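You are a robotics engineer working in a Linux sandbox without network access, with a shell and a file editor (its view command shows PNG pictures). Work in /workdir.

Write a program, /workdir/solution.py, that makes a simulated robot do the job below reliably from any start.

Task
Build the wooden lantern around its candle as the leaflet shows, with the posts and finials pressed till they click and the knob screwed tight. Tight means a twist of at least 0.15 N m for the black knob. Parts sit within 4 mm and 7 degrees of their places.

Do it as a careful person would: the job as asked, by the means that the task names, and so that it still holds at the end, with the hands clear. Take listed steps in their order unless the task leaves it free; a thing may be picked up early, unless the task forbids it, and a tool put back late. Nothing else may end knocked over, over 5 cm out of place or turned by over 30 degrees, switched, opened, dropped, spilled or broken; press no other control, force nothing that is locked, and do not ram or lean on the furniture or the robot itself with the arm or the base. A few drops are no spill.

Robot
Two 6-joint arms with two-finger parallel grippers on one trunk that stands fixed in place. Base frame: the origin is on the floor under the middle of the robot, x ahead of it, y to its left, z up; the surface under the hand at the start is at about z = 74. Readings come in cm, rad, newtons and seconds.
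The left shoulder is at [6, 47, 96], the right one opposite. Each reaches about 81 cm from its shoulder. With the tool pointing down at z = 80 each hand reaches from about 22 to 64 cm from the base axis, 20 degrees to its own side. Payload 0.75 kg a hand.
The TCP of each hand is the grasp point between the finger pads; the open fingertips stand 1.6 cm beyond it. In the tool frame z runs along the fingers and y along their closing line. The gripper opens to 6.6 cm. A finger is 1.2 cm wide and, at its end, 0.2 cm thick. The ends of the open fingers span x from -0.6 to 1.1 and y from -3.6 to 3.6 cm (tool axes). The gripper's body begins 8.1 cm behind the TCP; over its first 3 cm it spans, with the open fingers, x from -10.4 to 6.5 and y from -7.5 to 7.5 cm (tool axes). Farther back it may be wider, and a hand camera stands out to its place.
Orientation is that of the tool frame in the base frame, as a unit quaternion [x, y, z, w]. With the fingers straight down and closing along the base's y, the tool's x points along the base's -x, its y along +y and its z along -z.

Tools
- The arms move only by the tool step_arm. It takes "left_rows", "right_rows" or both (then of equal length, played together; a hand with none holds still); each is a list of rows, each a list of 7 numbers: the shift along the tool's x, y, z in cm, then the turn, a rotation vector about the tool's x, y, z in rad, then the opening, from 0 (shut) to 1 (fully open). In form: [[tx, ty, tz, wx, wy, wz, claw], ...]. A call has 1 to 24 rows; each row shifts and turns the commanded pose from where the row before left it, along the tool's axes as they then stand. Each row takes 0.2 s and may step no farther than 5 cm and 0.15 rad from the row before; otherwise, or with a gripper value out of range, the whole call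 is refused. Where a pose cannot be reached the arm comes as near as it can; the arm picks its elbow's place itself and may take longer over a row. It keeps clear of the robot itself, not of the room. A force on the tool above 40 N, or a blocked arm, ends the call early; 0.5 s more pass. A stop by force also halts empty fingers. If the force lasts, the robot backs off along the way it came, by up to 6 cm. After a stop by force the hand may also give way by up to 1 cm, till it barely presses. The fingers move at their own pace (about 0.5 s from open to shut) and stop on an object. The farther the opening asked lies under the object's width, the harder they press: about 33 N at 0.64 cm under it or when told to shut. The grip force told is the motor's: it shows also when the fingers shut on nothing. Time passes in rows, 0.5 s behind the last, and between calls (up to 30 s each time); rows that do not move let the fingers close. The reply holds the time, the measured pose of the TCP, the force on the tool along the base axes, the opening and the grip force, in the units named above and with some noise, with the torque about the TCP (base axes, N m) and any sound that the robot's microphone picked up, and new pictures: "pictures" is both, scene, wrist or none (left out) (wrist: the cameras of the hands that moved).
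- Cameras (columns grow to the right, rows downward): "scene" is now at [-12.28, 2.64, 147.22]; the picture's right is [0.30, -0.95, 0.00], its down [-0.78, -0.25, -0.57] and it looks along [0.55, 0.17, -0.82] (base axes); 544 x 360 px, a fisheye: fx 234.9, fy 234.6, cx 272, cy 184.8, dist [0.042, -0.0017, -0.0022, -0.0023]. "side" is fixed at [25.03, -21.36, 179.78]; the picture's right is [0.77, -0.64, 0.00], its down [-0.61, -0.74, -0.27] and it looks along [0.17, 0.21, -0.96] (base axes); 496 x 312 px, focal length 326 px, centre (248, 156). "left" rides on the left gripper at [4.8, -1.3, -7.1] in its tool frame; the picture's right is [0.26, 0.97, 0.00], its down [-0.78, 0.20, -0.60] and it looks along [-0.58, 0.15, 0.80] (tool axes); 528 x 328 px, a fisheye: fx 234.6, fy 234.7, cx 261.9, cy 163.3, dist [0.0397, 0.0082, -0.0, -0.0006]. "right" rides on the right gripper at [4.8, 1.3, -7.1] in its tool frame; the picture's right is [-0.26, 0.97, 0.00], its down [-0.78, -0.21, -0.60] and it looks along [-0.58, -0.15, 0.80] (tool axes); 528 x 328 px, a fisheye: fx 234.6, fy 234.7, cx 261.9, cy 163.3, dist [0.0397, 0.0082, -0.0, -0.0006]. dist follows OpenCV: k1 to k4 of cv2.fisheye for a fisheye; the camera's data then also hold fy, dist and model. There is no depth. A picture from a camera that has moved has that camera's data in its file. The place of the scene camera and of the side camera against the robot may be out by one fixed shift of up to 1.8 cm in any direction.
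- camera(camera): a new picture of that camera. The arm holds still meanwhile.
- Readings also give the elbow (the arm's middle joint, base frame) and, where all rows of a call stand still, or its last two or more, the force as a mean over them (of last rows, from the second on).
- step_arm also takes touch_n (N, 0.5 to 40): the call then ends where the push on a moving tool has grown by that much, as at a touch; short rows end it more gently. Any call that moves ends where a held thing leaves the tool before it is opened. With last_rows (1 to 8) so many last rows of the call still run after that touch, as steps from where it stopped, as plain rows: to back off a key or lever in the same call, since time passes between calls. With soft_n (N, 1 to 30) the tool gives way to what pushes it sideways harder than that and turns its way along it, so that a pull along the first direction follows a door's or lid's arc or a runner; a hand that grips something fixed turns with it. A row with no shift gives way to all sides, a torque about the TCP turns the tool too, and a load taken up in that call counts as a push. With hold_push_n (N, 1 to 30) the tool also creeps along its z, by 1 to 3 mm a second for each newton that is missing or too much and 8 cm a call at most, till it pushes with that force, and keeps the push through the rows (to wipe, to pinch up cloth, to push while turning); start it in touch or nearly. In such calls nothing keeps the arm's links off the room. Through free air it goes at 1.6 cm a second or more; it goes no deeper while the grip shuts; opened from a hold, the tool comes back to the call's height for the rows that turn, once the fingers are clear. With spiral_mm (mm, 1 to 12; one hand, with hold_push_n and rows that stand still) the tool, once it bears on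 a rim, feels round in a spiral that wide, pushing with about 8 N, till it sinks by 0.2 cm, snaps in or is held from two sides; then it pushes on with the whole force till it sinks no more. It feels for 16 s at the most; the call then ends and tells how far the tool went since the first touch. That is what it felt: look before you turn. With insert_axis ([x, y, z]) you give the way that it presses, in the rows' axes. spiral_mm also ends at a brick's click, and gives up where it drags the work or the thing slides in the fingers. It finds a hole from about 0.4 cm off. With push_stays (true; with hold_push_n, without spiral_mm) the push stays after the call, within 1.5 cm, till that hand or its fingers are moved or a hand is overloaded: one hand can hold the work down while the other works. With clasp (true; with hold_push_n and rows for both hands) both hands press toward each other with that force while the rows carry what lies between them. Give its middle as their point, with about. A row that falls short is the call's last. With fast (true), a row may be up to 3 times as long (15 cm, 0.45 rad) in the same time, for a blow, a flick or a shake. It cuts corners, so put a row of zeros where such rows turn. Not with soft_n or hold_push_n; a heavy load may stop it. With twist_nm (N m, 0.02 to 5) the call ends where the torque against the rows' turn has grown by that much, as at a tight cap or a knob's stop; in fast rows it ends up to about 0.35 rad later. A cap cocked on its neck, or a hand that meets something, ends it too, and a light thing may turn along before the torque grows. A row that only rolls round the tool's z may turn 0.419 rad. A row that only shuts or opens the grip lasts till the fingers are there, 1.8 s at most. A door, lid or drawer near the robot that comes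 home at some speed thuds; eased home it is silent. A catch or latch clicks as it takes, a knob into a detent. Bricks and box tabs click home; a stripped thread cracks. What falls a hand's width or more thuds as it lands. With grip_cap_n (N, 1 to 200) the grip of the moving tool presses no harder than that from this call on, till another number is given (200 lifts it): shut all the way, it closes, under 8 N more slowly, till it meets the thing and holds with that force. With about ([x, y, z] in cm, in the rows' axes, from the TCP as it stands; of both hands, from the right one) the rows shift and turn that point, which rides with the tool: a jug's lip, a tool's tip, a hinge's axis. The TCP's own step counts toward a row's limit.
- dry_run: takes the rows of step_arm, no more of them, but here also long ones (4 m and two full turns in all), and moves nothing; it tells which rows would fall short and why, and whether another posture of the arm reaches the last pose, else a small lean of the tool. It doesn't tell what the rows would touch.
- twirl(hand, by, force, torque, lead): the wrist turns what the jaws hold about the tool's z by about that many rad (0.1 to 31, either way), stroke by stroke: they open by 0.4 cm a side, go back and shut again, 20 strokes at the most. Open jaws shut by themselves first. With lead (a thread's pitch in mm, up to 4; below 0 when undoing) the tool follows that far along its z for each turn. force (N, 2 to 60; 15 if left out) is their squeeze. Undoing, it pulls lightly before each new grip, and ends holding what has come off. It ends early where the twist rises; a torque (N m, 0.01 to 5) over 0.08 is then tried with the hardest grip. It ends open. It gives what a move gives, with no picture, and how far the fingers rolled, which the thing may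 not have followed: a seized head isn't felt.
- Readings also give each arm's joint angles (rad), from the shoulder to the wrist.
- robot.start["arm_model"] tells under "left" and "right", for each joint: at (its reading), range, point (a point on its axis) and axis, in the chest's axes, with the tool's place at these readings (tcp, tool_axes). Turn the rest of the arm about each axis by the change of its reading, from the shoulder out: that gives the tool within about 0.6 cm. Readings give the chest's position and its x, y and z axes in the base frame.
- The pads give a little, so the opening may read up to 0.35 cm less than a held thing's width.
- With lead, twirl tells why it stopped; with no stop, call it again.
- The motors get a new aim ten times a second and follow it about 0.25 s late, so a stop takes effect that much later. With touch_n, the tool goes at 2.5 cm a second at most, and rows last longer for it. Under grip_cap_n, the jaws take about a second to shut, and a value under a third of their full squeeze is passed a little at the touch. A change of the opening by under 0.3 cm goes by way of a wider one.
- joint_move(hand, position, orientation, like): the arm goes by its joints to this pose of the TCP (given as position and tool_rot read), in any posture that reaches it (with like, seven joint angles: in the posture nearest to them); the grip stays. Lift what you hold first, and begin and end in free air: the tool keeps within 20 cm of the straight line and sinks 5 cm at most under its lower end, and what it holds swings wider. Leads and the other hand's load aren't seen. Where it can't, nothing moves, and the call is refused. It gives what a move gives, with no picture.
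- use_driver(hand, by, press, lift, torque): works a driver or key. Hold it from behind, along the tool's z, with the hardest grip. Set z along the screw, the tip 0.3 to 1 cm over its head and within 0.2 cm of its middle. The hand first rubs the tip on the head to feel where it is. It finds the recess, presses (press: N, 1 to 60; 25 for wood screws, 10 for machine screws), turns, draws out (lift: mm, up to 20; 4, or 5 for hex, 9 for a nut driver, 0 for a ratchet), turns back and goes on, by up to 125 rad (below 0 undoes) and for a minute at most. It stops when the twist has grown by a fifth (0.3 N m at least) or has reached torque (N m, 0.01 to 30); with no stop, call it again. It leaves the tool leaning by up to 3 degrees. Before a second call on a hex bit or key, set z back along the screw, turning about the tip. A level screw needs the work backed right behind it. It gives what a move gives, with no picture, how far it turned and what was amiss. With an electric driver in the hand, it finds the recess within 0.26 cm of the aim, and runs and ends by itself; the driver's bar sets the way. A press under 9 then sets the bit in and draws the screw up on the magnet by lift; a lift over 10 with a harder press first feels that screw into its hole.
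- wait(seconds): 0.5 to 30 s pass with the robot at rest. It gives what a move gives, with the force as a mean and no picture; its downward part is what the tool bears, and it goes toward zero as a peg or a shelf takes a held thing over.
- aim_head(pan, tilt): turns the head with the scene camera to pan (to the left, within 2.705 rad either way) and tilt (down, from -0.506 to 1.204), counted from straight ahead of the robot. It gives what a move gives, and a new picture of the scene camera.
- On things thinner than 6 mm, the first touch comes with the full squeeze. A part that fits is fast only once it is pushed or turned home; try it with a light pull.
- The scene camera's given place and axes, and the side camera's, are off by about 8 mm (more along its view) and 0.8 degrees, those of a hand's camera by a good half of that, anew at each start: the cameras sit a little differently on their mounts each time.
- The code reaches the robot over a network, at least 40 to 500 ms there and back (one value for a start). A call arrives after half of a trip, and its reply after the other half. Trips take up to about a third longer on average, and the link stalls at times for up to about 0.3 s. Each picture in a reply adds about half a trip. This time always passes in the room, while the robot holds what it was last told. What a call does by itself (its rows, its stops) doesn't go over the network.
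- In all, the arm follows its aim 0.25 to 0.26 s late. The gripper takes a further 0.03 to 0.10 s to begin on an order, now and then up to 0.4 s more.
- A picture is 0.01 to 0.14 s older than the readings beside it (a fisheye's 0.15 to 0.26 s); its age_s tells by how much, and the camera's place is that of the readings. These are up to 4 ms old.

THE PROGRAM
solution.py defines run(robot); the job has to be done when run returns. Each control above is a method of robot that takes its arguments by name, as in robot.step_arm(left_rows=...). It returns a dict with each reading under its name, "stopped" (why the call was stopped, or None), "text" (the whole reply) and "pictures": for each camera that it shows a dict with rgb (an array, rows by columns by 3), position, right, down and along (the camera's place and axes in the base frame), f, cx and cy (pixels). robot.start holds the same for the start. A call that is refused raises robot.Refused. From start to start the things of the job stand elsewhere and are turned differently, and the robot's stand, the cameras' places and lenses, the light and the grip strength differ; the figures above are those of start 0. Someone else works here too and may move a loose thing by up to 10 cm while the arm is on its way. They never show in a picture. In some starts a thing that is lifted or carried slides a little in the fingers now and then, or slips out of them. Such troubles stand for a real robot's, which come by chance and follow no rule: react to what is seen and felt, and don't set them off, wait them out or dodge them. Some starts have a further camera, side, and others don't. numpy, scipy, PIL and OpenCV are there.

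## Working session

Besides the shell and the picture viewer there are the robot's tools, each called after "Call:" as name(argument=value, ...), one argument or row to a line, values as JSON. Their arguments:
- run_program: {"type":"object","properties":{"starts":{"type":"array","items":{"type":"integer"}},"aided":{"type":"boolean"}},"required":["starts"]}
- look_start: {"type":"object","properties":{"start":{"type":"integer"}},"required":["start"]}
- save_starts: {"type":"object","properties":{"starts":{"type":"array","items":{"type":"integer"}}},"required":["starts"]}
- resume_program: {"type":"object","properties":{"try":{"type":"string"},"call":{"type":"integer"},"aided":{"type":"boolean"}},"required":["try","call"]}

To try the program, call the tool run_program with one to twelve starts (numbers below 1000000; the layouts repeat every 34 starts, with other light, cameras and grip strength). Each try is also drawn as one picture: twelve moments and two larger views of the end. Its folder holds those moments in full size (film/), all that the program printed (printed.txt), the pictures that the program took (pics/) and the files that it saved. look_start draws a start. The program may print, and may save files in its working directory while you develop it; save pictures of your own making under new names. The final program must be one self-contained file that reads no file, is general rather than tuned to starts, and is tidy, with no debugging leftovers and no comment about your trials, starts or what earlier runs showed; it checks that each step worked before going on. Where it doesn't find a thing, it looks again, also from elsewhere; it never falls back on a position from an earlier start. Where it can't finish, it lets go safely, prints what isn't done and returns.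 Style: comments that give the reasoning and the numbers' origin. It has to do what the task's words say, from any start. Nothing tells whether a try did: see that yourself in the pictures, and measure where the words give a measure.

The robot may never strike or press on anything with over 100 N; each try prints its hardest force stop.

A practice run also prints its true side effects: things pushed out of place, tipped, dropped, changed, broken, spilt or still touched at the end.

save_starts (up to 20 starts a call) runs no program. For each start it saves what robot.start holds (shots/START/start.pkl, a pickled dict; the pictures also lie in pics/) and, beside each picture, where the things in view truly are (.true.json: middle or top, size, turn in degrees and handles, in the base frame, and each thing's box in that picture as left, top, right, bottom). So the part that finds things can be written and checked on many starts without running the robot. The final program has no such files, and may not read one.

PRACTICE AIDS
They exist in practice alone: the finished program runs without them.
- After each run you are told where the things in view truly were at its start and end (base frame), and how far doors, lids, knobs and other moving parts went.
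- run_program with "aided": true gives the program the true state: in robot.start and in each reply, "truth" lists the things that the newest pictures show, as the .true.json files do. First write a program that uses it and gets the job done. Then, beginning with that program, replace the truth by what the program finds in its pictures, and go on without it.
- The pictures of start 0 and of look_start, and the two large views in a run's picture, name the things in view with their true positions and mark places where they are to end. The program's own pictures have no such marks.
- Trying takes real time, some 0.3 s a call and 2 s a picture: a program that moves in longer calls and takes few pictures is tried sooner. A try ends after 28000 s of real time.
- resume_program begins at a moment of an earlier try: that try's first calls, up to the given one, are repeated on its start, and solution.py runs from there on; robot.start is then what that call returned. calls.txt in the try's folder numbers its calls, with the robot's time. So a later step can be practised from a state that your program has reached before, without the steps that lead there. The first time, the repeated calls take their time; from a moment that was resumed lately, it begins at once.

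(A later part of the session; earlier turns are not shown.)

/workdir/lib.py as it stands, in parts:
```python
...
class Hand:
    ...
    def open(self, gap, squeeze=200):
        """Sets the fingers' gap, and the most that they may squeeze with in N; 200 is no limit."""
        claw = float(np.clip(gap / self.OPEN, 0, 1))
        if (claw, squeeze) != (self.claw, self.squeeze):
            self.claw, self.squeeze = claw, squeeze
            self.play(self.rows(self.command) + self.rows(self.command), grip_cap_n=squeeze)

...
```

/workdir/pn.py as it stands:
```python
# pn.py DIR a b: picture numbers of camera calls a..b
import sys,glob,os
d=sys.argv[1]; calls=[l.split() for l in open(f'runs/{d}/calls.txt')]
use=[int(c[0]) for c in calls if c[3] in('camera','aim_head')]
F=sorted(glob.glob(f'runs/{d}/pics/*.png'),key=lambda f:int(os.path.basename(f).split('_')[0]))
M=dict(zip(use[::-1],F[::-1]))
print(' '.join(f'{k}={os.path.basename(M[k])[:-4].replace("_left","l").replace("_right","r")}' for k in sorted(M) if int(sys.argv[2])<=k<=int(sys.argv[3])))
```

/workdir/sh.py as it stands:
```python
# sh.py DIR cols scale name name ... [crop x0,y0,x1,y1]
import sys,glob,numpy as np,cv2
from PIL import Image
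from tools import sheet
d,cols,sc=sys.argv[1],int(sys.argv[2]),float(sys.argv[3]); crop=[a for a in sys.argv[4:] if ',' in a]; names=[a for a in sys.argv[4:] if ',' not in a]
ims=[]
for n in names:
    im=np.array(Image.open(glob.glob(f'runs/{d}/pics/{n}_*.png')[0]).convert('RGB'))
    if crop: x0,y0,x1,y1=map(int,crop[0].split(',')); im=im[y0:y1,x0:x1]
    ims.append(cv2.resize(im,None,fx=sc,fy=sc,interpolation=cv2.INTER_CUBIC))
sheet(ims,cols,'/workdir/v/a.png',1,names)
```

View /workdir/v/a.png

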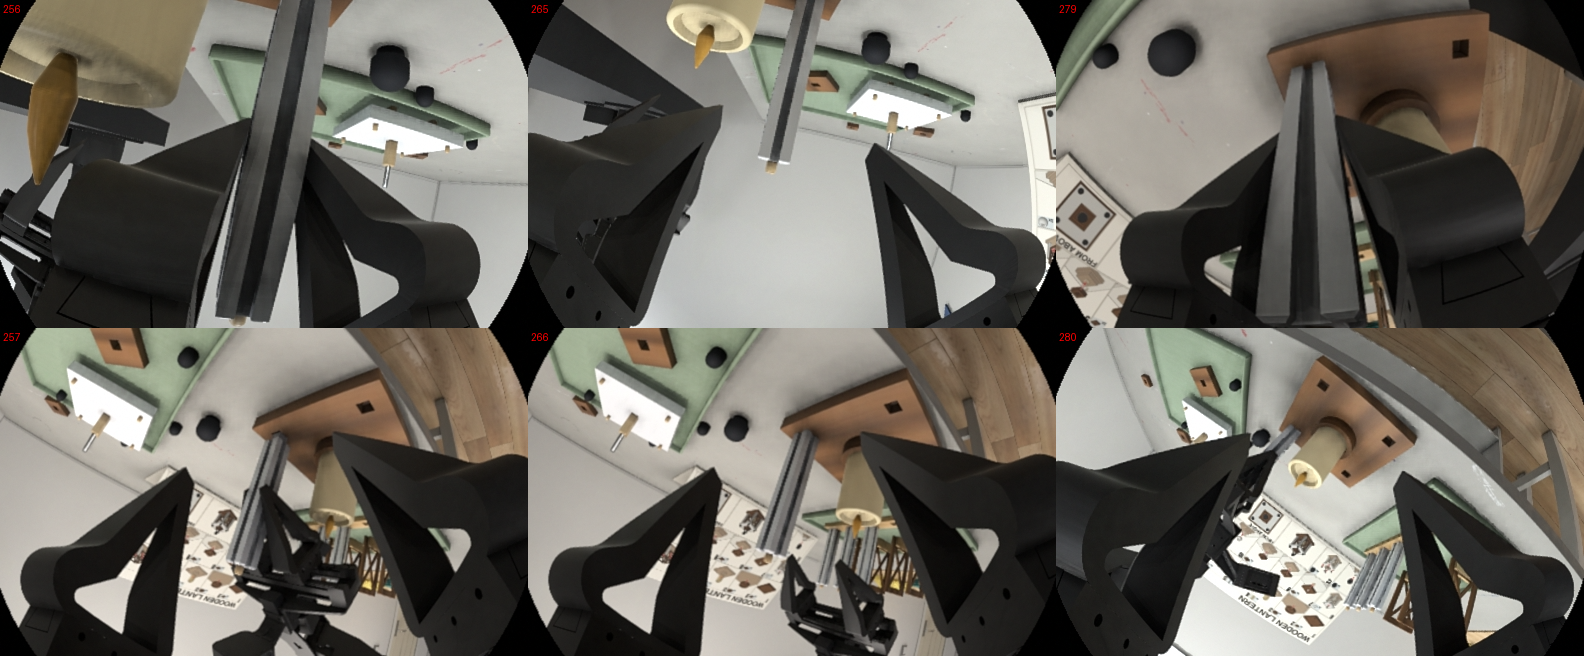

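Call:
run_program(
  starts=[212,213,214,215,224,225,226,227,228,229,230,233],
)

```text
start 212: the program ran to its end; ended at 1743 s after 929 calls; force stops 0; side effects: none; picture: runs/033_start212/film.png
truly, at the start (base frame, cm): lantern base middle [49.6, 10.0, 75.3], turned 99.0 degrees; candle dish middle [67.6, -26.0, 74.7], turned -72.0 degrees; battery candle middle [60.3, -7.2, 78.4], turned -152.0 degrees; cross panel middle [38.1, 40.7, 80.9], turned -86.0 degrees; cross panel middle [43.3, 41.1, 80.9], turned -86.0 degrees; cross panel middle [48.5, 41.4, 80.9], turned -86.0 degrees; cross panel middle [53.7, 41.8, 80.9], turned -86.0 degrees; roof plate middle [42.5, -30.7, 79.4], turned -93.0 degrees; large roof block middle [31.7, -7.4, 74.6], turned 90.0 degrees; medium roof block middle [36.7, -29.4, 75.1], turned -69.0 degrees; small roof block middle [54.7, -45.7, 74.6], turned 84.0 degrees; white bead middle [42.3, 33.8, 75.4], turned -6.0 degrees; corner post middle [39.0, 27.7, 82.0], turned -86.0 degrees; corner post middle [44.2, 28.1, 82.0], turned -86.0 degrees; corner post middle [49.4, 28.5, 82.0], turned -86.0 degrees; corner post middle [54.6, 28.8, 82.0], turned -86.0 degrees
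truly, at the end (base frame, cm): lantern base middle [30.4, 4.8, 75.3], turned 83.0 degrees; candle dish middle [30.3, 4.7, 76.7], turned 54.0 degrees; battery candle middle [30.3, 4.8, 81.2], turned -75.0 degrees; cross panel middle [29.7, -0.2, 82.4], turned -7.0 degrees; cross panel middle [35.3, 4.1, 82.4], turned -97.0 degrees; cross panel middle [25.3, 5.4, 82.4], turned -97.0 degrees; cross panel middle [31.0, 9.7, 82.4], turned -7.0 degrees; roof plate middle [30.4, 4.8, 92.9], turned 82.0 degrees; large roof block middle [30.4, 4.9, 91.1], turned 82.0 degrees; medium roof block middle [30.4, 4.9, 92.3], turned 82.0 degrees; small roof block middle [30.4, 4.9, 93.5], turned 82.0 degrees; white bead middle [30.4, 4.8, 95.0], turned -104.0 degrees; corner post middle [34.7, -0.8, 82.3], turned 173.0 degrees; corner post middle [24.8, 0.5, 82.3], turned -97.0 degrees; corner post middle [36.0, 9.1, 82.3], turned 83.0 degrees; corner post middle [26.0, 10.4, 82.3], turned -98.0 degrees
The lantern is built.

start 213: the program ran to its end; ended at 2072 s after 1035 calls; force stops 0; side effects: none; picture: runs/033_start213/film.png
truly, at the start (base frame, cm): lantern base middle [62.2, 10.9, 75.3], turned -81.0 degrees; candle dish middle [43.1, -27.7, 75.2], turned 164.0 degrees; battery candle middle [55.6, -9.4, 78.9], turned -27.0 degrees; cross panel middle [50.9, 47.0, 80.9], turned -86.0 degrees; cross panel middle [56.1, 47.3, 80.9], turned -86.0 degrees; cross panel middle [61.3, 47.7, 80.9], turned -86.0 degrees; cross panel middle [66.5, 48.1, 80.9], turned -86.0 degrees; roof plate middle [53.9, -29.1, 79.2], turned 97.0 degrees; large roof block middle [46.5, 6.6, 74.6], turned 126.0 degrees; medium roof block middle [38.6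, 16.3, 74.6], turned 173.0 degrees; small roof block middle [49.1, -9.7, 75.1], turned 4.0 degrees; white bead middle [46.0, 50.5, 75.4], turned 9.0 degrees; corner post middle [51.9, 34.0, 82.0], turned -86.0 degrees; corner post middle [57.1, 34.4, 82.0], turned -86.0 degrees; corner post middle [62.3, 34.8, 82.0], turned -86.0 degrees; corner post middle [67.4, 35.1, 82.0], turned -86.0 degrees
truly, at the end (base frame, cm): lantern base middle [40.1, 9.3, 75.3], turned -101.0 degrees; candle dish middle [40.1, 9.4, 76.7], turned -117.0 degrees; battery candle middle [40.1, 9.4, 81.2], turned 5.0 degrees; cross panel middle [45.0, 8.4, 82.4], turned 79.0 degrees; cross panel middle [39.2, 4.4, 82.4], turned 169.0 degrees; cross panel middle [41.0, 14.2, 82.4], turned -11.0 degrees; cross panel middle [35.2, 10.2, 82.4], turned -101.0 degrees; roof plate middle [40.2, 9.4, 92.9], turned 79.0 degrees; large roof block middle [40.2, 9.4, 91.1], turned 169.0 degrees; medium roof block middle [40.2, 9.4, 92.3], turned -101.0 degrees; small roof block middle [40.1, 9.4, 93.5], turned -11.0 degrees; white bead middle [40.2, 9.4, 95.0], turned -161.0 degrees; corner post middle [44.1, 3.5, 82.3], turned -101.0 degrees; corner post middle [45.9, 13.3, 82.3], turned -101.0 degrees; corner post middle [34.3, 5.3, 82.3], turned -101.0 degrees; corner post middle [36.1, 15.2, 82.3], turned 169.0 degrees
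Trouble: the finial has not clicked
Trouble: the finial is not where it was
The lantern is built.

start 214: the program ran to its end; ended at 1801 s after 1077 calls; force stops 0; side effects: none; picture: runs/033_start214/film.png
truly, at the start (base frame, cm): lantern base middle [50.1, -5.2, 75.3], turned -180.0 degrees; candle dish middle [35.2, -54.0, 74.7], turned 108.0 degrees; battery candle middle [41.1, -17.9, 78.4], turned -174.0 degrees; cross panel middle [46.1, 33.9, 80.9], turned -96.0 degrees; cross panel middle [51.3, 33.4, 80.9], turned -96.0 degrees; cross panel middle [56.5, 32.9, 80.9], turned -96.0 degrees; cross panel middle [61.6, 32.3, 80.9], turned -96.0 degrees; roof plate middle [56.2, -24.4, 79.6], turned -93.0 degrees; large roof block middle [41.3, -29.0, 75.1], turned -176.0 degrees; medium roof block middle [31.6, -12.6, 74.6], turned 93.0 degrees; small roof block middle [59.3, -55.3, 74.6], turned -88.0 degrees; white bead middle [54.3, 11.7, 74.9], turned -124.0 degrees; corner post middle [44.8, 21.0, 82.0], turned -96.0 degrees; corner post middle [50.0, 20.5, 82.0], turned -96.0 degrees; corner post middle [55.1, 19.9, 82.0], turned -96.0 degrees; corner post middle [60.3, 19.4, 82.0], turned -96.0 degrees
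truly, at the end (base frame, cm): lantern base middle [37.7, 5.4, 75.3], turned 167.0 degrees; candle dish middle [37.6, 5.4, 76.7], turned 60.0 degrees; battery candle middle [37.7, 5.4, 81.2], turned -26.0 degrees; cross panel middle [36.6, 0.5, 82.4], turned 167.0 degrees; cross panel middle [42.5, 4.2, 82.4], turned -103.0 degrees; cross panel middle [32.8, 6.6, 82.4], turned -103.0 degrees; cross panel middle [38.8, 10.3, 82.4], turned -13.0 degrees; roof plate middle [37.7, 5.4, 92.9], turned -103.0 degrees; large roof block middle [37.7, 5.5, 91.1], turned 77.0 degrees; medium roof block middle [37.7, 5.5, 92.3], turned -13.0 degrees; small roof block middle [37.7, 5.5, 93.5], turned 77.0 degrees; white bead middle [37.7, 5.5, 95.0], turned -89.0 degrees; corner post middle [41.4, -0.6, 82.3], turned 167.0 degrees; corner post middle [31.7, 1.6, 82.3], turned -13.0 degrees; corner post middle [43.6, 9.2, 82.3], turned 168.0 degrees; corner post middle [33.9, 11.4, 82.3], turned 167.0 degrees
Trouble: the dish is not where it was
The lantern is built.

start 215: the program ran to its end; ended at 1934 s after 1023 calls; force stops 0; side effects: none; picture: runs/033_start215/film.png
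truly, at the start (base frame, cm): lantern base middle [41.8, -4.0, 75.3], turned -174.0 degrees; candle dish middle [40.1, -28.7, 75.2], turned 87.0 degrees; battery candle middle [33.3, -49.0, 78.4], turned -76.0 degrees; cross panel middle [40.1, 34.2, 80.9], turned -91.0 degrees; cross panel middle [45.3, 34.2, 80.9], turned -91.0 degrees; cross panel middle [50.5, 34.1, 80.9], turned -91.0 degrees; cross panel middle [55.7, 34.1, 80.9], turned -91.0 degrees; roof plate middle [58.6, -46.9, 79.0], turned -103.0 degrees; large roof block middle [46.1, -38.2, 75.1], turned 163.0 degrees; medium roof block middle [56.9, -11.3, 74.6], turned 93.0 degrees; small roof block middle [55.9, -31.5, 75.1], turned -49.0 degrees; white bead middle [51.9, 43.6, 74.9], turned 101.0 degrees; corner post middle [40.0, 21.2, 82.0], turned -91.0 degrees; corner post middle [45.2, 21.2, 82.0], turned -91.0 degrees; corner post middle [50.4, 21.1, 82.0], turned -91.0 degrees; corner post middle [55.6, 21.1, 82.0], turned -91.0 degrees
truly, at the end (base frame, cm): lantern base middle [31.0, 3.6, 75.3], turned 178.0 degrees; candle dish middle [31.0, 3.6, 76.7], turned -109.0 degrees; battery candle middle [31.0, 3.6, 81.2], turned -150.0 degrees; cross panel middle [30.9, -1.4, 82.4], turned 178.0 degrees; cross panel middle [35.9, 3.4, 82.4], turned -92.0 degrees; cross panel middle [25.9, 3.7, 82.4], turned -92.0 degrees; cross panel middle [31.1, 8.6, 82.4], turned -2.0 degrees; roof plate middle [31.0, 3.7, 92.9], turned 89.0 degrees; large roof block middle [31.1, 3.7, 91.1], turned 90.0 degrees; medium roof block middle [31.1, 3.7, 92.3], turned 179.0 degrees; small roof block middle [31.0, 3.7, 93.5], turned 88.0 degrees; white bead middle [31.0, 3.7, 95.0], turned 111.0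 degrees; corner post middle [35.8, -1.5, 82.3], turned 178.0 degrees; corner post middle [25.8, -1.3, 82.3], turned 88.0 degrees; corner post middle [36.1, 8.5, 82.3], turned -1.0 degrees; corner post middle [26.1, 8.7, 82.3], turned 179.0 degrees
Trouble: the finial lies on its side
The lantern is built.

start 224: the program ran to its end; ended at 412 s after 200 calls; force stops 0; side effects: none; picture: runs/033_start224/film.png
truly, at the start (base frame, cm): lantern base middle [55.5, -8.3, 75.3], turned -100.0 degrees; candle dish middle [32.9, -58.2, 74.7], turned 5.0 degrees; battery candle middle [57.2, -52.8, 78.9], turned -177.0 degrees; cross panel middle [45.8, 27.5, 80.9], turned -98.0 degrees; cross panel middle [51.0, 26.8, 80.9], turned -98.0 degrees; cross panel middle [56.1, 26.1, 80.9], turned -98.0 degrees; cross panel middle [61.3, 25.4, 80.9], turned -98.0 degrees; roof plate middle [51.1, -35.0, 79.6], turned 151.0 degrees; large roof block middle [42.1, -20.5, 74.6], turned -94.0 degrees; medium roof block middle [33.4, -8.6, 74.6], turned 31.0 degrees; small roof block middle [59.9, -22.7, 74.6], turned 95.0 degrees; white bead middle [41.0, 0.8, 74.9], turned -22.0 degrees; corner post middle [44.1, 14.6, 82.0], turned -98.0 degrees; corner post middle [49.3, 13.9, 82.0], turned -98.0 degrees; corner post middle [54.4, 13.2, 82.0], turned -98.0 degrees; corner post middle [59.6, 12.6, 82.0], turned -98.0 degrees
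truly, at the end (base frame, cm): lantern base middle [55.5, -8.3, 75.3], turned -100.0 degrees; candle dish middle [32.9, -58.2, 74.7], turned 5.0 degrees; battery candle middle [57.2, -52.8, 78.9], turned -177.0 degrees; cross panel middle [45.8, 27.5, 80.9], turned -98.0 degrees; cross panel middle [51.0, 26.8, 80.9], turned -98.0 degrees; cross panel middle [56.1, 26.1, 80.9], turned -98.0 degrees; cross panel middle [61.3, 25.4, 80.9], turned -98.0 degrees; roof plate middle [51.1, -35.0, 79.6], turned 151.0 degrees; large roof block middle [42.1, -20.5, 74.6], turned -94.0 degrees; medium roof block middle [33.7, -8.1, 74.6], turned 31.0 degrees; small roof block middle [59.9, -22.7, 74.6], turned 95.0 degrees; white bead middle [51.5, -21.2, 74.9], turned 7.0 degrees; corner post middle [44.1, 14.6, 82.0], turned -98.0 degrees; corner post middle [49.3, 13.9, 82.0], turned -98.0 degrees; corner post middle [54.4, 13.2, 82.0], turned -98.0 degrees; corner post middle [59.6, 12.6, 82.0], turned -98.0 degrees
Trouble: the right hand has no room there
Trouble: the right hand has no room there
Trouble: the right hand has no room there
Trouble: the right hand has no room there
Trouble: the right hand has no room there
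Trouble: the right hand has no room there
Not done: base, dish, candle, post, post, post, post, panel, panel, panel, panel, roof, large block, medium block, small block, bead, knob, finial, finial, finial, finial

start 225: the program ran to its end; ended at 1633 s after 911 calls; force stops 0; side effects: none; picture: runs/033_start225/film.png
truly, at the start (base frame, cm): lantern base middle [47.2, 3.2, 75.3], turned -1.0 degrees; candle dish middle [45.2, -37.6, 75.2], turned -177.0 degrees; battery candle middle [41.2, -48.1, 78.4], turned -121.0 degrees; cross panel middle [38.7, 37.8, 80.9], turned -81.0 degrees; cross panel middle [43.9, 38.6, 80.9], turned -81.0 degrees; cross panel middle [49.0, 39.5, 80.9], turned -81.0 degrees; cross panel middle [54.1, 40.3, 80.9], turned -81.0 degrees; roof plate middle [50.7, -20.4, 79.6], turned -86.0 degrees; large roof block middle [31.5, -20.1, 75.1], turned -79.0 degrees; medium roof block middle [36.5, -34.7, 75.1], turned 25.0 degrees; small roof block middle [34.6, -10.6, 74.6], turned -150.0 degrees; white bead middle [49.9, 30.6, 75.4], turned 100.0 degrees; corner post middle [40.8, 25.0, 82.0], turned -81.0 degrees; corner post middle [46.0, 25.8, 82.0], turned -81.0 degrees; corner post middle [51.1, 26.6, 82.0], turned -81.0 degrees; corner post middle [56.2, 27.5, 82.0], turned -81.0 degrees
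truly, at the end (base frame, cm): lantern base middle [30.4, 4.1, 75.3], turned -1.0 degrees; candle dish middle [30.3, 4.1, 76.7], turned 98.0 degrees; battery candle middle [30.3, 4.2, 81.2], turned 167.0 degrees; cross panel middle [30.4, -0.9, 82.4], turned 179.0 degrees; cross panel middle [35.3, 4.0, 82.4], turned -91.0 degrees; cross panel middle [25.3, 4.2, 82.4], turned 89.0 degrees; cross panel middle [30.4, 9.1, 82.4], turned -1.0 degrees; roof plate middle [30.4, 4.1, 92.9], turned -1.0 degrees; large roof block middle [30.4, 4.2, 91.1], turned -180.0 degrees; medium roof block middle [30.4, 4.2, 92.3], turned -90.0 degrees; small roof block middle [30.4, 4.2, 93.5], turned -180.0 degrees; white bead middle [30.4, 4.2, 95.0], turned 9.0 degrees; corner post middle [35.3, -1.0, 82.3], turned 179.0 degrees; corner post middle [25.3, -0.8, 82.3], turned 89.0 degrees; corner post middle [35.4, 9.0, 82.3], turned 90.0 degrees; corner post middle [25.4, 9.2, 82.3], turned -90.0 degrees
The lantern is built.

start 226: the program ran to its end; ended at 2104 s after 1085 calls; force stops 0; side effects: none; picture: runs/033_start226/film.png
truly, at the start (base frame, cm): lantern base middle [49.5, 10.6, 75.3], turned -98.0 degrees; candle dish middle [56.3, -2.5, 74.7], turned -89.0 degrees; battery candle middle [71.2, -20.4, 78.4], turned -83.0 degrees; cross panel middle [45.7, 47.0, 80.9], turned -89.0 degrees; cross panel middle [50.9, 47.0, 80.9], turned -89.0 degrees; cross panel middle [56.1, 47.1, 80.9], turned -89.0 degrees; cross panel middle [61.3, 47.2, 80.9], turned -89.0 degrees; roof plate middle [38.7, -6.7, 79.6], turned -83.0 degrees; medium roof block middle [35.2, 1.8, 74.6], turned -162.0 degrees; small roof block middle [50.0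, -30.4, 75.1], turned -3.0 degrees; white bead middle [57.7, 39.1, 75.4], turned -84.0 degrees; corner post middle [45.9, 34.0, 82.0], turned -89.0 degrees; corner post middle [51.1, 34.0, 82.0], turned -89.0 degrees; corner post middle [56.3, 34.1, 82.0], turned -89.0 degrees; corner post middle [61.5, 34.2, 82.0], turned -89.0 degrees; black knob middle [65.4, 18.8, 75.5], turned 49.0 degrees
truly, at the end (base frame, cm): lantern base middle [34.5, 7.4, 75.3], turned -93.0 degrees; candle dish middle [34.6, 7.4, 76.7], turned -47.0 degrees; battery candle middle [34.6, 7.4, 81.2], turned -9.0 degrees; cross panel middle [34.2, 2.4, 82.4], turned 177.0 degrees; cross panel middle [39.5, 7.2, 82.4], turned 87.0 degrees; cross panel middle [29.5, 7.6, 82.4], turned -93.0 degrees; cross panel middle [34.7, 12.4, 82.4], turned 177.0 degrees; roof plate middle [34.5, 7.4, 92.9], turned -92.0 degrees; large roof block middle [34.4, 7.5, 91.1], turned 178.0 degrees; medium roof block middle [34.4, 7.5, 92.3], turned 87.0 degrees; small roof block middle [34.4, 7.5, 93.5], turned 177.0 degrees; white bead middle [34.4, 7.5, 95.0], turned -131.0 degrees; corner post middle [39.3, 2.2, 82.3], turned 177.0 degrees; corner post middle [29.3, 2.6, 82.3], turned 177.0 degrees; corner post middle [39.7, 12.2, 82.3], turned -93.0 degrees; corner post middle [29.7, 12.6, 82.3], turned -93.0 degrees
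Trouble: the medium block is not where it was
Trouble: the finial lies on its side
The lantern is built.

start 227: the program ran to its end; ended at 1973 s after 996 calls; force stops 0; side effects: none; picture: runs/033_start227/film.png
truly, at the start (base frame, cm): lantern base middle [58.9, 8.3, 75.3], turned -165.0 degrees; candle dish middle [51.0, -31.3, 75.2], turned 83.0 degrees; battery candle middle [69.9, -44.8, 78.4], turned -118.0 degrees; cross panel middle [45.6, 45.1, 80.9], turned -101.0 degrees; cross panel middle [50.7, 44.0, 80.9], turned -101.0 degrees; cross panel middle [55.7, 43.0, 80.9], turned -101.0 degrees; cross panel middle [60.8, 42.0, 80.9], turned -101.0 degrees; roof plate middle [59.0, -8.6, 79.2], turned -92.0 degrees; large roof block middle [44.0, -19.1, 75.1], turned -79.0 degrees; medium roof block middle [32.8, -5.4, 74.6], turned -31.0 degrees; small roof block middle [29.6, -39.8, 74.6], turned -154.0 degrees; white bead middle [40.7, 4.7, 74.9], turned 156.0 degrees; corner post middle [43.0, 32.3, 82.0], turned -101.0 degrees; corner post middle [48.1, 31.3, 82.0], turned -101.0 degrees; corner post middle [53.2, 30.3, 82.0], turned -101.0 degrees; corner post middle [58.3, 29.2, 82.0], turned -101.0 degrees
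truly, at the end (base frame, cm): lantern base middle [35.6, 6.5, 75.3], turned 165.0 degrees; candle dish middle [35.5, 6.5, 76.7], turned -18.0 degrees; battery candle middle [35.6, 6.5, 81.2], turned -70.0 degrees; cross panel middle [40.4, 5.1, 82.4], turned -105.0 degrees; cross panel middle [34.3, 1.7, 82.4], turned -15.0 degrees; cross panel middle [36.9, 11.3, 82.4], turned 165.0 degrees; cross panel middle [30.7, 7.8, 82.4], turned 75.0 degrees; roof plate middle [35.6, 6.6, 92.9], turned -15.0 degrees; large roof block middle [35.5, 6.6, 91.1], turned 75.0 degrees; medium roof block middle [35.6, 6.6, 92.3], turned 75.0 degrees; small roof block middle [35.6, 6.6, 93.5], turned 79.0 degrees; white bead middle [35.5, 6.5, 95.0], turned 39.0 degrees; corner post middle [39.1, 0.4, 82.3], turned -105.0 degrees; corner post middle [41.7, 10.0, 82.3], turned 165.0 degrees; corner post middle [29.5, 3.0, 82.3], turned 165.0 degrees; corner post middle [32.1, 12.6, 82.3], turned 74.0 degrees
The lantern is built.

start 228: the program ran to its end; ended at 1892 s after 1016 calls; force stops 0; side effects: none; picture: runs/033_start228/film.png
truly, at the start (base frame, cm): lantern base middle [58.8, 3.8, 75.3], turned -95.0 degrees; candle dish middle [54.3, -30.6, 75.2], turned -178.0 degrees; battery candle middle [71.3, -43.7, 78.4], turned 2.0 degrees; cross panel middle [44.0, 39.5, 80.9], turned -90.0 degrees; cross panel middle [49.2, 39.5, 80.9], turned -90.0 degrees; cross panel middle [54.4, 39.5, 80.9], turned -90.0 degrees; cross panel middle [59.6, 39.5, 80.9], turned -90.0 degrees; roof plate middle [65.9, -28.3, 79.4], turned 170.0 degrees; large roof block middle [44.1, -34.0, 75.1], turned 179.0 degrees; medium roof block middle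 [42.9, -24.7, 75.1], turned -90.0 degrees; white bead middle [41.0, 16.5, 74.9], turned -115.0 degrees; corner post middle [44.0, 26.5, 82.0], turned -90.0 degrees; corner post middle [49.2, 26.5, 82.0], turned -90.0 degrees; corner post middle [54.4, 26.5, 82.0], turned -90.0 degrees; corner post middle [59.6, 26.5, 82.0], turned -90.0 degrees; black knob middle [33.6, 15.6, 75.5], turned -151.0 degrees
truly, at the end (base frame, cm): lantern base middle [35.2, 4.9, 75.3], turned -105.0 degrees; candle dish middle [35.2, 4.9, 76.7], turned 90.0 degrees; battery candle middle [35.2, 4.9, 81.2], turned 89.0 degrees; cross panel middle [33.9, 0.0, 82.4], turned 165.0 degrees; cross panel middle [40.0, 3.5, 82.4], turned 75.0 degrees; cross panel middle [30.4, 6.0, 82.4], turned 75.0 degrees; cross panel middle [36.4, 9.7, 82.4], turned -15.0 degrees; roof plate middle [35.2, 4.9, 92.9], turned -105.0 degrees; large roof block middle [35.2, 4.9, 91.1], turned -15.0 degrees; medium roof block middle [35.2, 4.9, 92.3], turned 166.0 degrees; small roof block middle [35.2, 4.9, 93.5], turned 166.0 degrees; white bead middle [35.2, 4.9, 95.0], turned -97.0 degrees; corner post middle [38.8, -1.2, 82.3], turned 165.0 degrees; corner post middle [29.1, 1.3, 82.3], turned -15.0 degrees; corner post middle [41.3, 8.4, 82.3], turned -14.0 degrees; corner post middle [31.6, 10.9, 82.3], turned 165.0 degrees
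Trouble: the large block is not where it was
Trouble: the finial is not where it was
The lantern is built.

start 229: the program ran to its end; ended at 1962 s after 1069 calls; force stops 0; side effects: none; picture: runs/033_start229/film.png
truly, at the start (base frame, cm): lantern base middle [58.6, -3.3, 75.3], turned -92.0 degrees; candle dish middle [62.7, -57.4, 74.7], turned -99.0 degrees; battery candle middle [59.1, -43.9, 78.9], turned 25.0 degrees; cross panel middle [46.7, 28.4, 80.9], turned -96.0 degrees; cross panel middle [51.9, 27.9, 80.9], turned -96.0 degrees; cross panel middle [57.1, 27.3, 80.9], turned -96.0 degrees; cross panel middle [62.2, 26.8, 80.9], turned -96.0 degrees; roof plate middle [55.1, -29.9, 79.6], turned -27.0 degrees; large roof block middle [38.7, -11.0, 74.6], turned -139.0 degrees; medium roof block middle [48.7, -20.5, 74.6], turned -54.0 degrees; small roof block middle [39.6, -42.2, 75.1], turned -179.0 degrees; white bead middle [47.7, 0.0, 74.9], turned -149.0 degrees; corner post middle [45.4, 15.5, 82.0], turned -96.0 degrees; corner post middle [50.6, 14.9, 82.0], turned -96.0 degrees; corner post middle [55.7, 14.4, 82.0], turned -96.0 degrees; corner post middle [60.9, 13.9, 82.0], turned -96.0 degrees
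truly, at the end (base frame, cm): lantern base middle [35.6, -3.4, 75.3], turned -97.0 degrees; candle dish middle [35.6, -3.3, 76.7], turned 7.0 degrees; battery candle middle [35.6, -3.3, 81.2], turned -166.0 degrees; cross panel middle [34.9, -8.3, 82.4], turned 173.0 degrees; cross panel middle [40.5, -4.1, 82.4], turned -97.0 degrees; cross panel middle [30.6, -2.8, 82.4], turned -97.0 degrees; cross panel middle [36.3, 1.6, 82.4], turned -8.0 degrees; roof plate middle [35.6, -3.3, 92.9], turned 82.0 degrees; large roof block middle [35.6, -3.3, 91.1], turned -95.0 degrees; medium roof block middle [35.6, -3.3, 92.3], turned -95.0 degrees; small roof block middle [35.6, -3.3, 93.5], turned 84.0 degrees; white bead middle [35.6, -3.4, 95.0], turned -166.0 degrees; corner post middle [39.9, -9.0, 82.3], turned 171.0 degrees; corner post middle [30.0, -7.7, 82.3], turned 172.0 degrees; corner post middle [41.2, 0.9, 82.3], turned 173.0 degrees; corner post middle [31.3, 2.2, 82.3], turned -98.0 degrees
The lantern is built.

start 230: the program ran to its end; ended at 1709 s after 982 calls; force stops 0; side effects: none; picture: runs/033_start230/film.png
truly, at the start (base frame, cm): lantern base middle [50.7, -7.5, 75.3], turned -112.0 degrees; candle dish middle [47.5, -49.4, 75.2], turned -76.0 degrees; battery candle middle [54.7, -48.1, 78.9], turned -90.0 degrees; cross panel middle [39.0, 24.5, 80.9], turned -90.0 degrees; cross panel middle [44.2, 24.5, 80.9], turned -90.0 degrees; cross panel middle [49.4, 24.5, 80.9], turned -90.0 degrees; cross panel middle [54.6, 24.5, 80.9], turned -90.0 degrees; roof plate middle [53.8, -32.9, 79.6], turned 156.0 degrees; large roof block middle [34.9, -13.9, 74.6], turned -84.0 degrees; medium roof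 block middle [42.0, -36.9, 75.1], turned -114.0 degrees; small roof block middle [62.8, -42.3, 74.6], turned 102.0 degrees; white bead middle [33.6, 35.1, 74.9], turned 29.0 degrees; corner post middle [39.0, 11.5, 82.0], turned -90.0 degrees; corner post middle [44.2, 11.5, 82.0], turned -90.0 degrees; corner post middle [49.4, 11.5, 82.0], turned -90.0 degrees; corner post middle [54.6, 11.5, 82.0], turned -90.0 degrees
truly, at the end (base frame, cm): lantern base middle [31.1, -4.7, 75.3], turned -99.0 degrees; candle dish middle [31.1, -4.7, 76.7], turned -75.0 degrees; battery candle middle [31.0, -4.8, 81.2], turned 118.0 degrees; cross panel middle [30.4, -9.6, 82.4], turned 171.0 degrees; cross panel middle [36.0, -5.5, 82.4], turned 81.0 degrees; cross panel middle [26.1, -4.0, 82.4], turned 81.0 degrees; cross panel middle [31.9, 0.2, 82.4], turned -9.0 degrees; roof plate middle [31.1, -4.7, 92.9], turned -9.0 degrees; large roof block middle [31.1, -4.6, 91.1], turned -99.0 degrees; medium roof block middle [31.1, -4.6, 92.3], turned 83.0 degrees; small roof block middle [31.2, -4.6, 93.5], turned 171.0 degrees; white bead middle [31.1, -4.7, 95.0], turned -130.0 degrees; corner post middle [35.2, -10.4, 82.3], turned 171.0 degrees; corner post middle [25.4, -8.9, 82.3], turned 171.0 degrees; corner post middle [36.8, -0.5, 82.3], turned -99.0 degrees; corner post middle [26.9, 1.0, 82.3], turned -99.0 degrees
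Trouble: the knob is not between the fingers
The fingers closed to 0.0 cm on the knob.
Trouble: the knob is not where it was
The fingers closed to 3.22 cm on the knob.
Trouble: the knob is not where it was
Trouble: the knob is not between the fingers
The fingers closed to 0.0 cm on the knob.
Trouble: the knob is not where it was
The fingers closed to 3.34 cm on the knob.
Trouble: the knob is not where it was
Not done: knob, finial, finial, finial, finial

start 233: the program ran to its end; ended at 1753 s after 1055 calls; force stops 0; side effects: none; picture: runs/033_start233/film.png
truly, at the start (base frame, cm): lantern base middle [51.2, 6.1, 75.3], turned 105.0 degrees; candle dish middle [37.4, -28.6, 75.2], turned 82.0 degrees; battery candle middle [76.2, -21.9, 78.4], turned -65.0 degrees; cross panel middle [45.6, 42.5, 80.9], turned -87.0 degrees; cross panel middle [50.8, 42.7, 80.9], turned -87.0 degrees; cross panel middle [56.0, 43.0, 80.9], turned -87.0 degrees; cross panel middle [61.2, 43.2, 80.9], turned -87.0 degrees; roof plate middle [57.1, -12.8, 79.5], turned -96.0 degrees; large roof block middle [34.6, 10.5, 74.6], turned 20.0 degrees; medium roof block middle [33.5, 2.0, 74.6], turned 110.0 degrees; small roof block middle [74.6, -30.8, 74.6], turned -4.0 degrees; white bead middle [36.6, 17.9, 74.9], turned -155.0 degrees; corner post middle [46.2, 29.5, 82.0], turned -87.0 degrees; corner post middle [51.4, 29.7, 82.0], turned -87.0 degrees; corner post middle [56.6, 30.0, 82.0], turned -87.0 degrees; corner post middle [61.8, 30.2, 82.0], turned -87.0 degrees
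truly, at the end (base frame, cm): lantern base middle [35.4, 6.6, 75.3], turned 76.0 degrees; candle dish middle [35.4, 6.6, 76.7], turned 1.0 degrees; battery candle middle [35.5, 6.7, 81.2], turned 20.0 degrees; cross panel middle [40.2, 5.3, 82.4], turned -104.0 degrees; cross panel middle [34.1, 1.8, 82.4], turned -14.0 degrees; cross panel middle [36.6, 11.5, 82.4], turned 166.0 degrees; cross panel middle [30.5, 7.8, 82.4], turned -104.0 degrees; roof plate middle [35.4, 6.6, 92.9], turned -14.0 degrees; large roof block middle [35.4, 6.6, 91.1], turned 165.0 degrees; medium roof block middle [35.5, 6.6, 92.3], turned 165.0 degrees; small roof block middle [35.4, 6.6, 93.5], turned 75.0 degrees; white bead middle [35.4, 6.6, 95.0], turned -128.0 degrees; corner post middle [39.0, 0.6, 82.3], turned 165.0 degrees; corner post middle [29.3, 3.0, 82.3], turned 75.0 degrees; corner post middle [41.5, 10.2, 82.3], turned 166.0 degrees; corner post middle [31.8, 12.7, 82.3], turned 164.0 degrees
Trouble: the medium block is not where it was
The lantern is built.
```

```bash
cd /workdir; cat > tl.py <<'E'
import sys
c=[l.split() for l in open(f'/workdir/runs/{sys.argv[1]}/calls.txt')]
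t=[float(x[1]) for x in c]
print(' '.join((f'\n[{i+1}]' if i%20==0 else '')+('c' if x[3]=='camera' else 'J' if x[3]=='joint_move' else f'{t[i]-t[i-1]:.1f}') for i,x in enumerate(c) if int(sys.argv[2])<=i<int(sys.argv[3])))
E
python tl.py 033_start224 0 200; python pn.py 033_start224 30 130; python tl.py 033_start230 680 1000; python pn.py 033_start230 680 1000; P=$(python pn.py 033_start224 50 125 | tr ' ' '\n' | sed 's/.*=//; s/[lr]$//' | head -15 | tr '\n' ' '); python sh.py 033_start224 3 1 $P; cat src/e_room.py; grep -n "def travel" -A32 src/g_bench.py
```

```text
[1]J J 4.8 4.9 1.8 2.1 6.0 3.7 c 4.1 c 3.6 c 5.6 c 5.0 c 3.8 c 5.2 
[21]c 3.8 c 3.4 5.8 3.3 c 4.3 c 3.6 c 5.6 c 5.0 c 3.8 c 5.5 c 3.6 
[41]c 14.6 4.4 c 1.9 2.8 c 2.2 c 2.6 1.3 2.3 c 6.8 5.7 3.5 c 1.8 1.7 1.4 
[61]2.3 2.1 1.6 c 8.6 2.4 c 1.8 2.8 c 2.2 c 2.3 2.4 c 2.6 c J 2.2 c 
[81]1.9 1.7 1.3 1.3 2.2 1.5 c 6.9 c 1.8 2.8 c 2.4 c 2.3 2.3 c 2.6 c J 
[101]2.2 c 2.1 1.7 1.3 1.3 2.2 1.5 c 10.2 c 1.9 2.7 c 2.3 c 1.8 2.3 c 2.7 
[121]c J 2.3 c 1.7 1.8 1.3 1.5 2.1 1.4 c 8.2 c 1.8 2.7 c 2.2 c 2.3 2.3 
[141]c 2.5 c J 2.2 c 1.8 1.8 1.3 1.5 2.1 1.6 c 7.5 c 1.9 2.8 c 2.1 c 
[161]1.8 2.3 c 2.5 c J 2.2 c 1.7 1.7 1.4 1.5 2.1 1.5 c 7.7 c 1.8 2.8 c 
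[181]2.2 c 2.3 2.3 c 2.6 c J 2.1 c 1.8 1.7 1.3 1.5 2.2 1.5 c 1.8 5.7 2.1
31=040r 33=043r 35=046r 37=048r 39=051r 41=053r 44=057r 47=061r 49=063r 53=068r 57=074r 64=082r 67=086r 70=089r 72=092r 75=095r 77=097r 80=101r 87=108r 89=111r 92=115r 94=117r 97=120r 99=122r 102=126r 109=134r 111=136r 114=140r 116=142r 119=145r 121=147r 124=151r

[681]3.2 2.7 c c 1.9 1.5 1.7 1.3 c c 2.9 2.8 c c 3.5 c c 2.9 c c 
[701]1.9 1.5 1.2 c c 1.6 1.9 1.3 c c 6.6 2.7 5.8 5.6 5.3 c 1.5 2.5 c 1.8 
[721]c 2.3 1.0 2.1 c 6.0 4.7 c c 3.0 2.7 c c 1.9 c c 3.0 c c 1.9 
[741]c c 1.7 1.7 1.5 c c 1.6 2.1 1.3 c c 7.0 5.6 1.3 c 1.5 2.5 c 1.9 
[761]c 2.1 1.1 2.1 c 6.4 5.5 0.9 c c 3.5 c c 2.9 c c 1.6 1.3 5.5 3.3 
[781]1.3 5.5 3.7 2.7 c c 3.0 2.9 1.3 1.9 1.3 J 5.5 4.3 c 1.6 2.3 c 2.2 c 
[801]3.6 1.1 1.3 1.9 1.3 J 3.2 c 6.0 c 6.9 1.0 c 1.5 2.5 c 2.0 c 2.1 1.1 
[821]1.3 1.9 1.3 J 5.3 c 5.4 4.8 c 1.6 2.5 c 1.9 c 1.9 c 2.0 1.6 2.1 c 
[841]7.1 5.6 3.0 c c 3.6 c c 2.0 c c c 2.6 c 3.0 c c c 1.4 1.1 
[861]c 2.9 c c c 1.5 c 3.0 c c c 2.6 c 3.8 c c c 2.2 c 3.0 
[881]c c c 2.2 c 3.0 c c c 2.5 c 3.1 c c 2.5 c c 2.2 1.3 1.3 
[901]5.5 3.3 1.3 5.6 3.9 2.7 c c 3.0 2.9 1.3 1.9 1.3 J 3.8 4.8 c 1.6 2.3 c 
[921]2.3 c 1.4 c 1.6 c 4.2 1.1 1.3 1.9 1.3 J 3.0 c 7.5 3.7 c 1.5 2.6 c 
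[941]1.8 c 1.3 c 1.5 c 2.2 1.1 2.1 c 7.1 5.5 1.5 c 1.6 1.5 1.1 1.3 1.9 1.3 
[961]c 3.9 5.9 2.7 c 1.5 2.6 c 1.9 c 1.5 c 2.1 1.1 1.1 1.9 1.3 J 5.6 1.1 
[981]5.8 2.9
680=735l 683=738r 684=739l 689=744r 690=745l 693=748r 694=749l 696=752r 697=753l 699=755r 700=756l 704=760r 705=761l 709=765r 710=766l 716=772l 719=775l 721=777l 725=781l 728=785l 729=786r 732=789l 733=790r 735=792l 736=793r 738=795l 739=796r 741=798l 742=799r 746=803l 747=804r 751=808l 752=809r 756=813r 759=816r 761=818r 765=822r 769=826r 770=827l 772=830r 773=831l 775=833r 776=834l 785=843r 786=844l 795=853r 798=856r 800=858r 808=867r 810=869r 813=872r 816=875r 818=877r 826=885r 829=888r 832=891r 834=893r 836=895r 840=899r 844=904r 845=905l 847=907r 848=908l 850=910r 851=911l 852=912r 854=914r 856=916r 857=917l 858=918r 861=921r 863=923r 864=924l 865=925r 867=927r 869=929r 870=930l 871=931r 873=933r 875=935r 876=936l 877=937r 879=939r 881=941r 882=942l 883=943r 885=945r 887=947r 888=948l 889=949r 891=951r 893=953r 894=954l 896=956r 897=957l 907=968r 908=969l 917=978r 920=981r 922=983r 924=985r 926=987r 934=995r 937=998r 940=1001r 942=1003r 944=1005r 946=1007r 950=1012r 954=1016r 961=1023r 965=1027r 968=1030r 970=1032r 972=1034r


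# ---------------------------------------------------------------- keeping clear

def skin(shape, spacing):
    """Points all over a shape's surface."""
    found = []
    for (middle, half), rounded in zip(shape.blocks, shape.rounding):
        grid = np.stack(np.meshgrid(*(np.linspace(-1, 1, int(2 * h / spacing) + 2) for h in half)), -1).reshape(-1, 3)
        grid = grid[abs(grid).max(1) > 0.999]
        if rounded:
            grid[:, :2] *= (abs(grid[:, :2]).max(1) / (norm(grid[:, :2]) + 1e-9))[:, None]
        found.append(middle + grid * half)
    return np.vstack(found)


def bulk(gap, load=None):
    """The hand, with its load as a shape and a pose in the tool frame, as balls: rows of x, y, z and radius."""
    points = []
    for z in (1.6, 1.1, 0.5, -0.3, -1.2, -2.3, -3.4, -4.7, -5.9, -7.0):
        back, front, thick = finger_section(z)
        points += [(x, side * (gap / 2 + y), z, 0) for side in (-1, 1)
                   for x in (back, (back + front) / 2, front) for y in (0, thick / 2, thick)]
    balls = [points, np.pad(GRIPPER_SKIN, ((0, 0), (0, 1)), constant_values=0.6)]
    if load is not None:
        shape, T = load
        balls.append(np.pad(carry(T, skin(shape, np.clip(shape.radius / 4, 0.6, 1.6))), ((0, 0), (0, 1))))
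    return np.vstack(balls)


GRIPPER_SKIN = skin(SHAPES['gripper'], 2.4)


class Room:
    """The table and what stands on it, as boxes with rounded upright edges."""
    FAR = 5.0   # gaps wider than this are not told apart

    def __init__(self, placed):
        blocks = [(T[:3, :3], carry(T, middle), half, rounded) for shape, T in placed
                  for (middle, half), rounded in zip(shape.blocks, shape.rounding)]
        self.axes, self.middles, halves, self.rounding = map(np.array, zip(*blocks))
        self.cores = halves - np.outer(self.rounding, [1, 1, 0])
        self.extents = (abs(self.axes) @ halves[..., None])[..., 0] + self.FAR

    def gap(self, T, balls, upward=1.0):
        """The least gap round the balls at pose T. Gaps above a thing count upward times their size."""
        points, radii = carry(T, balls[:, :3]), balls[:, 3]
        near = ((self.middles + self.extents > points.min(0)) & (self.middles - self.extents < points.max(0))).all(1)
        out = abs((points - self.middles[near, None]) @ self.axes[near]) - self.cores[near, None]
        x, y = out[..., 0], out[..., 1]
        side = np.hypot(np.maximum(x, 0), np.maximum(y, 0)) + np.minimum(np.maximum(x, y), 0) - self.rounding[near, None]
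        gaps = np.maximum(side - radii, (out[..., 2] - radii) * upward)
        return min(gaps.min(initial=self.FAR), (points[:, 2] - radii - TABLE).min() * upward)


def apart(T0, T1):
    """How far the hand's outermost parts, some 25 cm round the TCP, move between two poses."""
    step = step_to(T1, T0)
    return np.hypot(norm(step[:3]), 25 * norm(step[3:]))


class Router:
    """Finds a way through the room for one hand, as straight runs of its joints."""

    def __init__(self, hand, room, balls):
        self.hand, self.room, self.balls = hand, room, balls

    def gap(self, q):
        points = linkage(self.hand.side, q)[1]
        forearm = np.c_[np.linspace(points[2], points[3], 8), np.full(8, 4.0)]
        return min(self.room.gap(self.hand.pose(q), self.balls), self.room.gap(pose(), forearm))

    def length(self, q0, q1):
        poses = [linkage(self.hand.side, q)[0] for q in np.linspace(q0, q1, 4)]
        return sum(apart(a, b) for a, b in zip(poses, poses[1:])) + 1e-3

    def run(self, q0, q1, least):
        """Rows from q0 to q1, slow at both ends and near things, and their cost; None if the gap is too small."""
        length, done, cost, rows, gap = self.length(q0, q1), 0.0, 0.0, [], self.gap(q0)
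        while done < length:
            step = min(np.clip(0.9 * gap, 0.7, 3.2), 0.6 + 0.7 * done, 0.25 + 0.5 * (length - done))
            done = min(done + step, length)
            rows.append(q0 + (q1 - q0) * done / length)
            gap = self.gap(rows[-1])
            if gap < least:
                return None, np.inf
            cost += step * (1 + 3 * max(3.0 - gap, 0) ** 2)   # soft joints sway by a centimetre or two
        return rows, cost

    def lifted(self, q, height):
        """The posture raised by this height, and drawn in where the arm is too short for that."""
        T = shifted(linkage(self.hand.side, q)[0], height * UP)
        wrist = T[:3, 3] - T[:3, 2] * HAND_LENGTH - SHOULDER[self.hand.side]
        too_far = norm(wrist[:2]) - np.sqrt(max(57.5 ** 2 - wrist[2] ** 2, 0))
        return joints_for(self.hand.side, shifted(T, -max(too_far, 0) * unit(wrist * [1, 1, 0])))

    def way(self, q0, q1):
        least = min(0.8, self.gap(q0) - 0.25, self.gap(q1) - 0.25)
        stops = [q0, q1] + [self.lifted(q, height) for q in (q0, q1) for height in (3, 7, 12, 18, 25)]
        stops.append(self.lifted((q0 + q1) / 2, 20))
        chance, runs = np.random.default_rng(0), {}
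        for _ in range(6):
            stops = stops[:2] + [q for q in stops[2:] if np.isfinite(strain(q)) and self.gap(q) > least]
            poses = [linkage(self.hand.side, q)[0] for q in stops]
            costs = np.array([[runs[a.tobytes(), b.tobytes()][1] if (a.tobytes(), b.tobytes()) in runs
                               else max(apart(Ta, Tb), 25 * abs(a - b)[5]) for b, Tb in zip(stops, poses)]
                              for a, Ta in zip(stops, poses)])
            while True:   # only the runs of the cheapest way are tried out, till one holds no surprise
                total, before = dijkstra(costs + 8, indices=0, return_predecessors=True)
                if not np.isfinite(total[1]):
                    break
                legs = [(before[1], 1)]
                while legs[0][0]:
                    legs.insert(0, (before[legs[0][0]], legs[0][0]))
                keys = [(stops[i].tobytes(), stops[j].tobytes()) for i, j in legs]
                if all(key in runs for key in keys):
                    return [q for key in keys for q in runs[key][0]]
                for (i, j), key in zip(legs, keys):
                    if key not in runs:
                        runs[key] = self.run(stops[i], stops[j], least)
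                        costs[i, j] = runs[key][1]
            stops += [self.lifted(q + chance.normal(0, [0.15, 0.15, 0.2, 0.2, 0.3, 0.6]), chance.uniform(0, 15))
                      for q in (q0, q1) for _ in range(10)]
        raise Trouble(f'the {self.hand.side} hand has no clear way')
42:    def travel(self, hand, q):
43-        room, balls = Room(self.placed() + self.other(hand).solids()), hand.balls()
44-        if room.gap(hand.pose(q), balls) < min(room.gap(hand.pose(), balls), 0) - 0.4:
45-            raise Trouble(f'the {hand.side} hand has no room there')
46-        if abs(q - hand.q).max() > hand.TICK:
47-            hand.follow(Router(hand, room, balls).way(hand.q, q))
48-        self.open_wide(hand)
49-
50-    def open_wide(self, hand):
51-        """Clears the view of an empty hand's camera, if the fingers have room."""
52-        if not hand.held and hand.claw < 1:
53-            room = Room(self.placed())
54-            if room.gap(hand.pose(), bulk(hand.OPEN)) >= min(room.gap(hand.pose(), hand.balls()), 0.3):
55-                hand.open(hand.OPEN)
56-
57-    def aimed(self, hand, place, tilt, roll):
58-        """The readings for a pose that is given for the right hand, or its mirror image for the left."""
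59-        sign = 1 if hand.side == 'right' else -1
60-        place = np.array(place) * [1, sign, 1]
61-        way = place - SHOULDER[hand.side]
62-        return hand.posture(pose(place, tool_axes(np.arctan2(way[1], way[0]), tilt, sign * roll)))
63-
64-    def park(self, hand):
65-        self.travel(hand, self.aimed(hand, (30, -50, 108), 0, 0))
66-
67-    def look(self, hand, tries=2):
68-        """Takes a picture with a hand's camera and learns from it."""
69-        picture = Picture(hand.call('camera', camera=hand.side)['pictures'][hand.side], hand.camera)
70-        if hand.gap > 3 and not hand.held:
71-            hand.fingers.shape = finger_shape(hand.gap)
72-            self.world.study(picture, [hand.fingers], 1)
73-        for either in self.hands.values():
74-            either.hide(picture)
```

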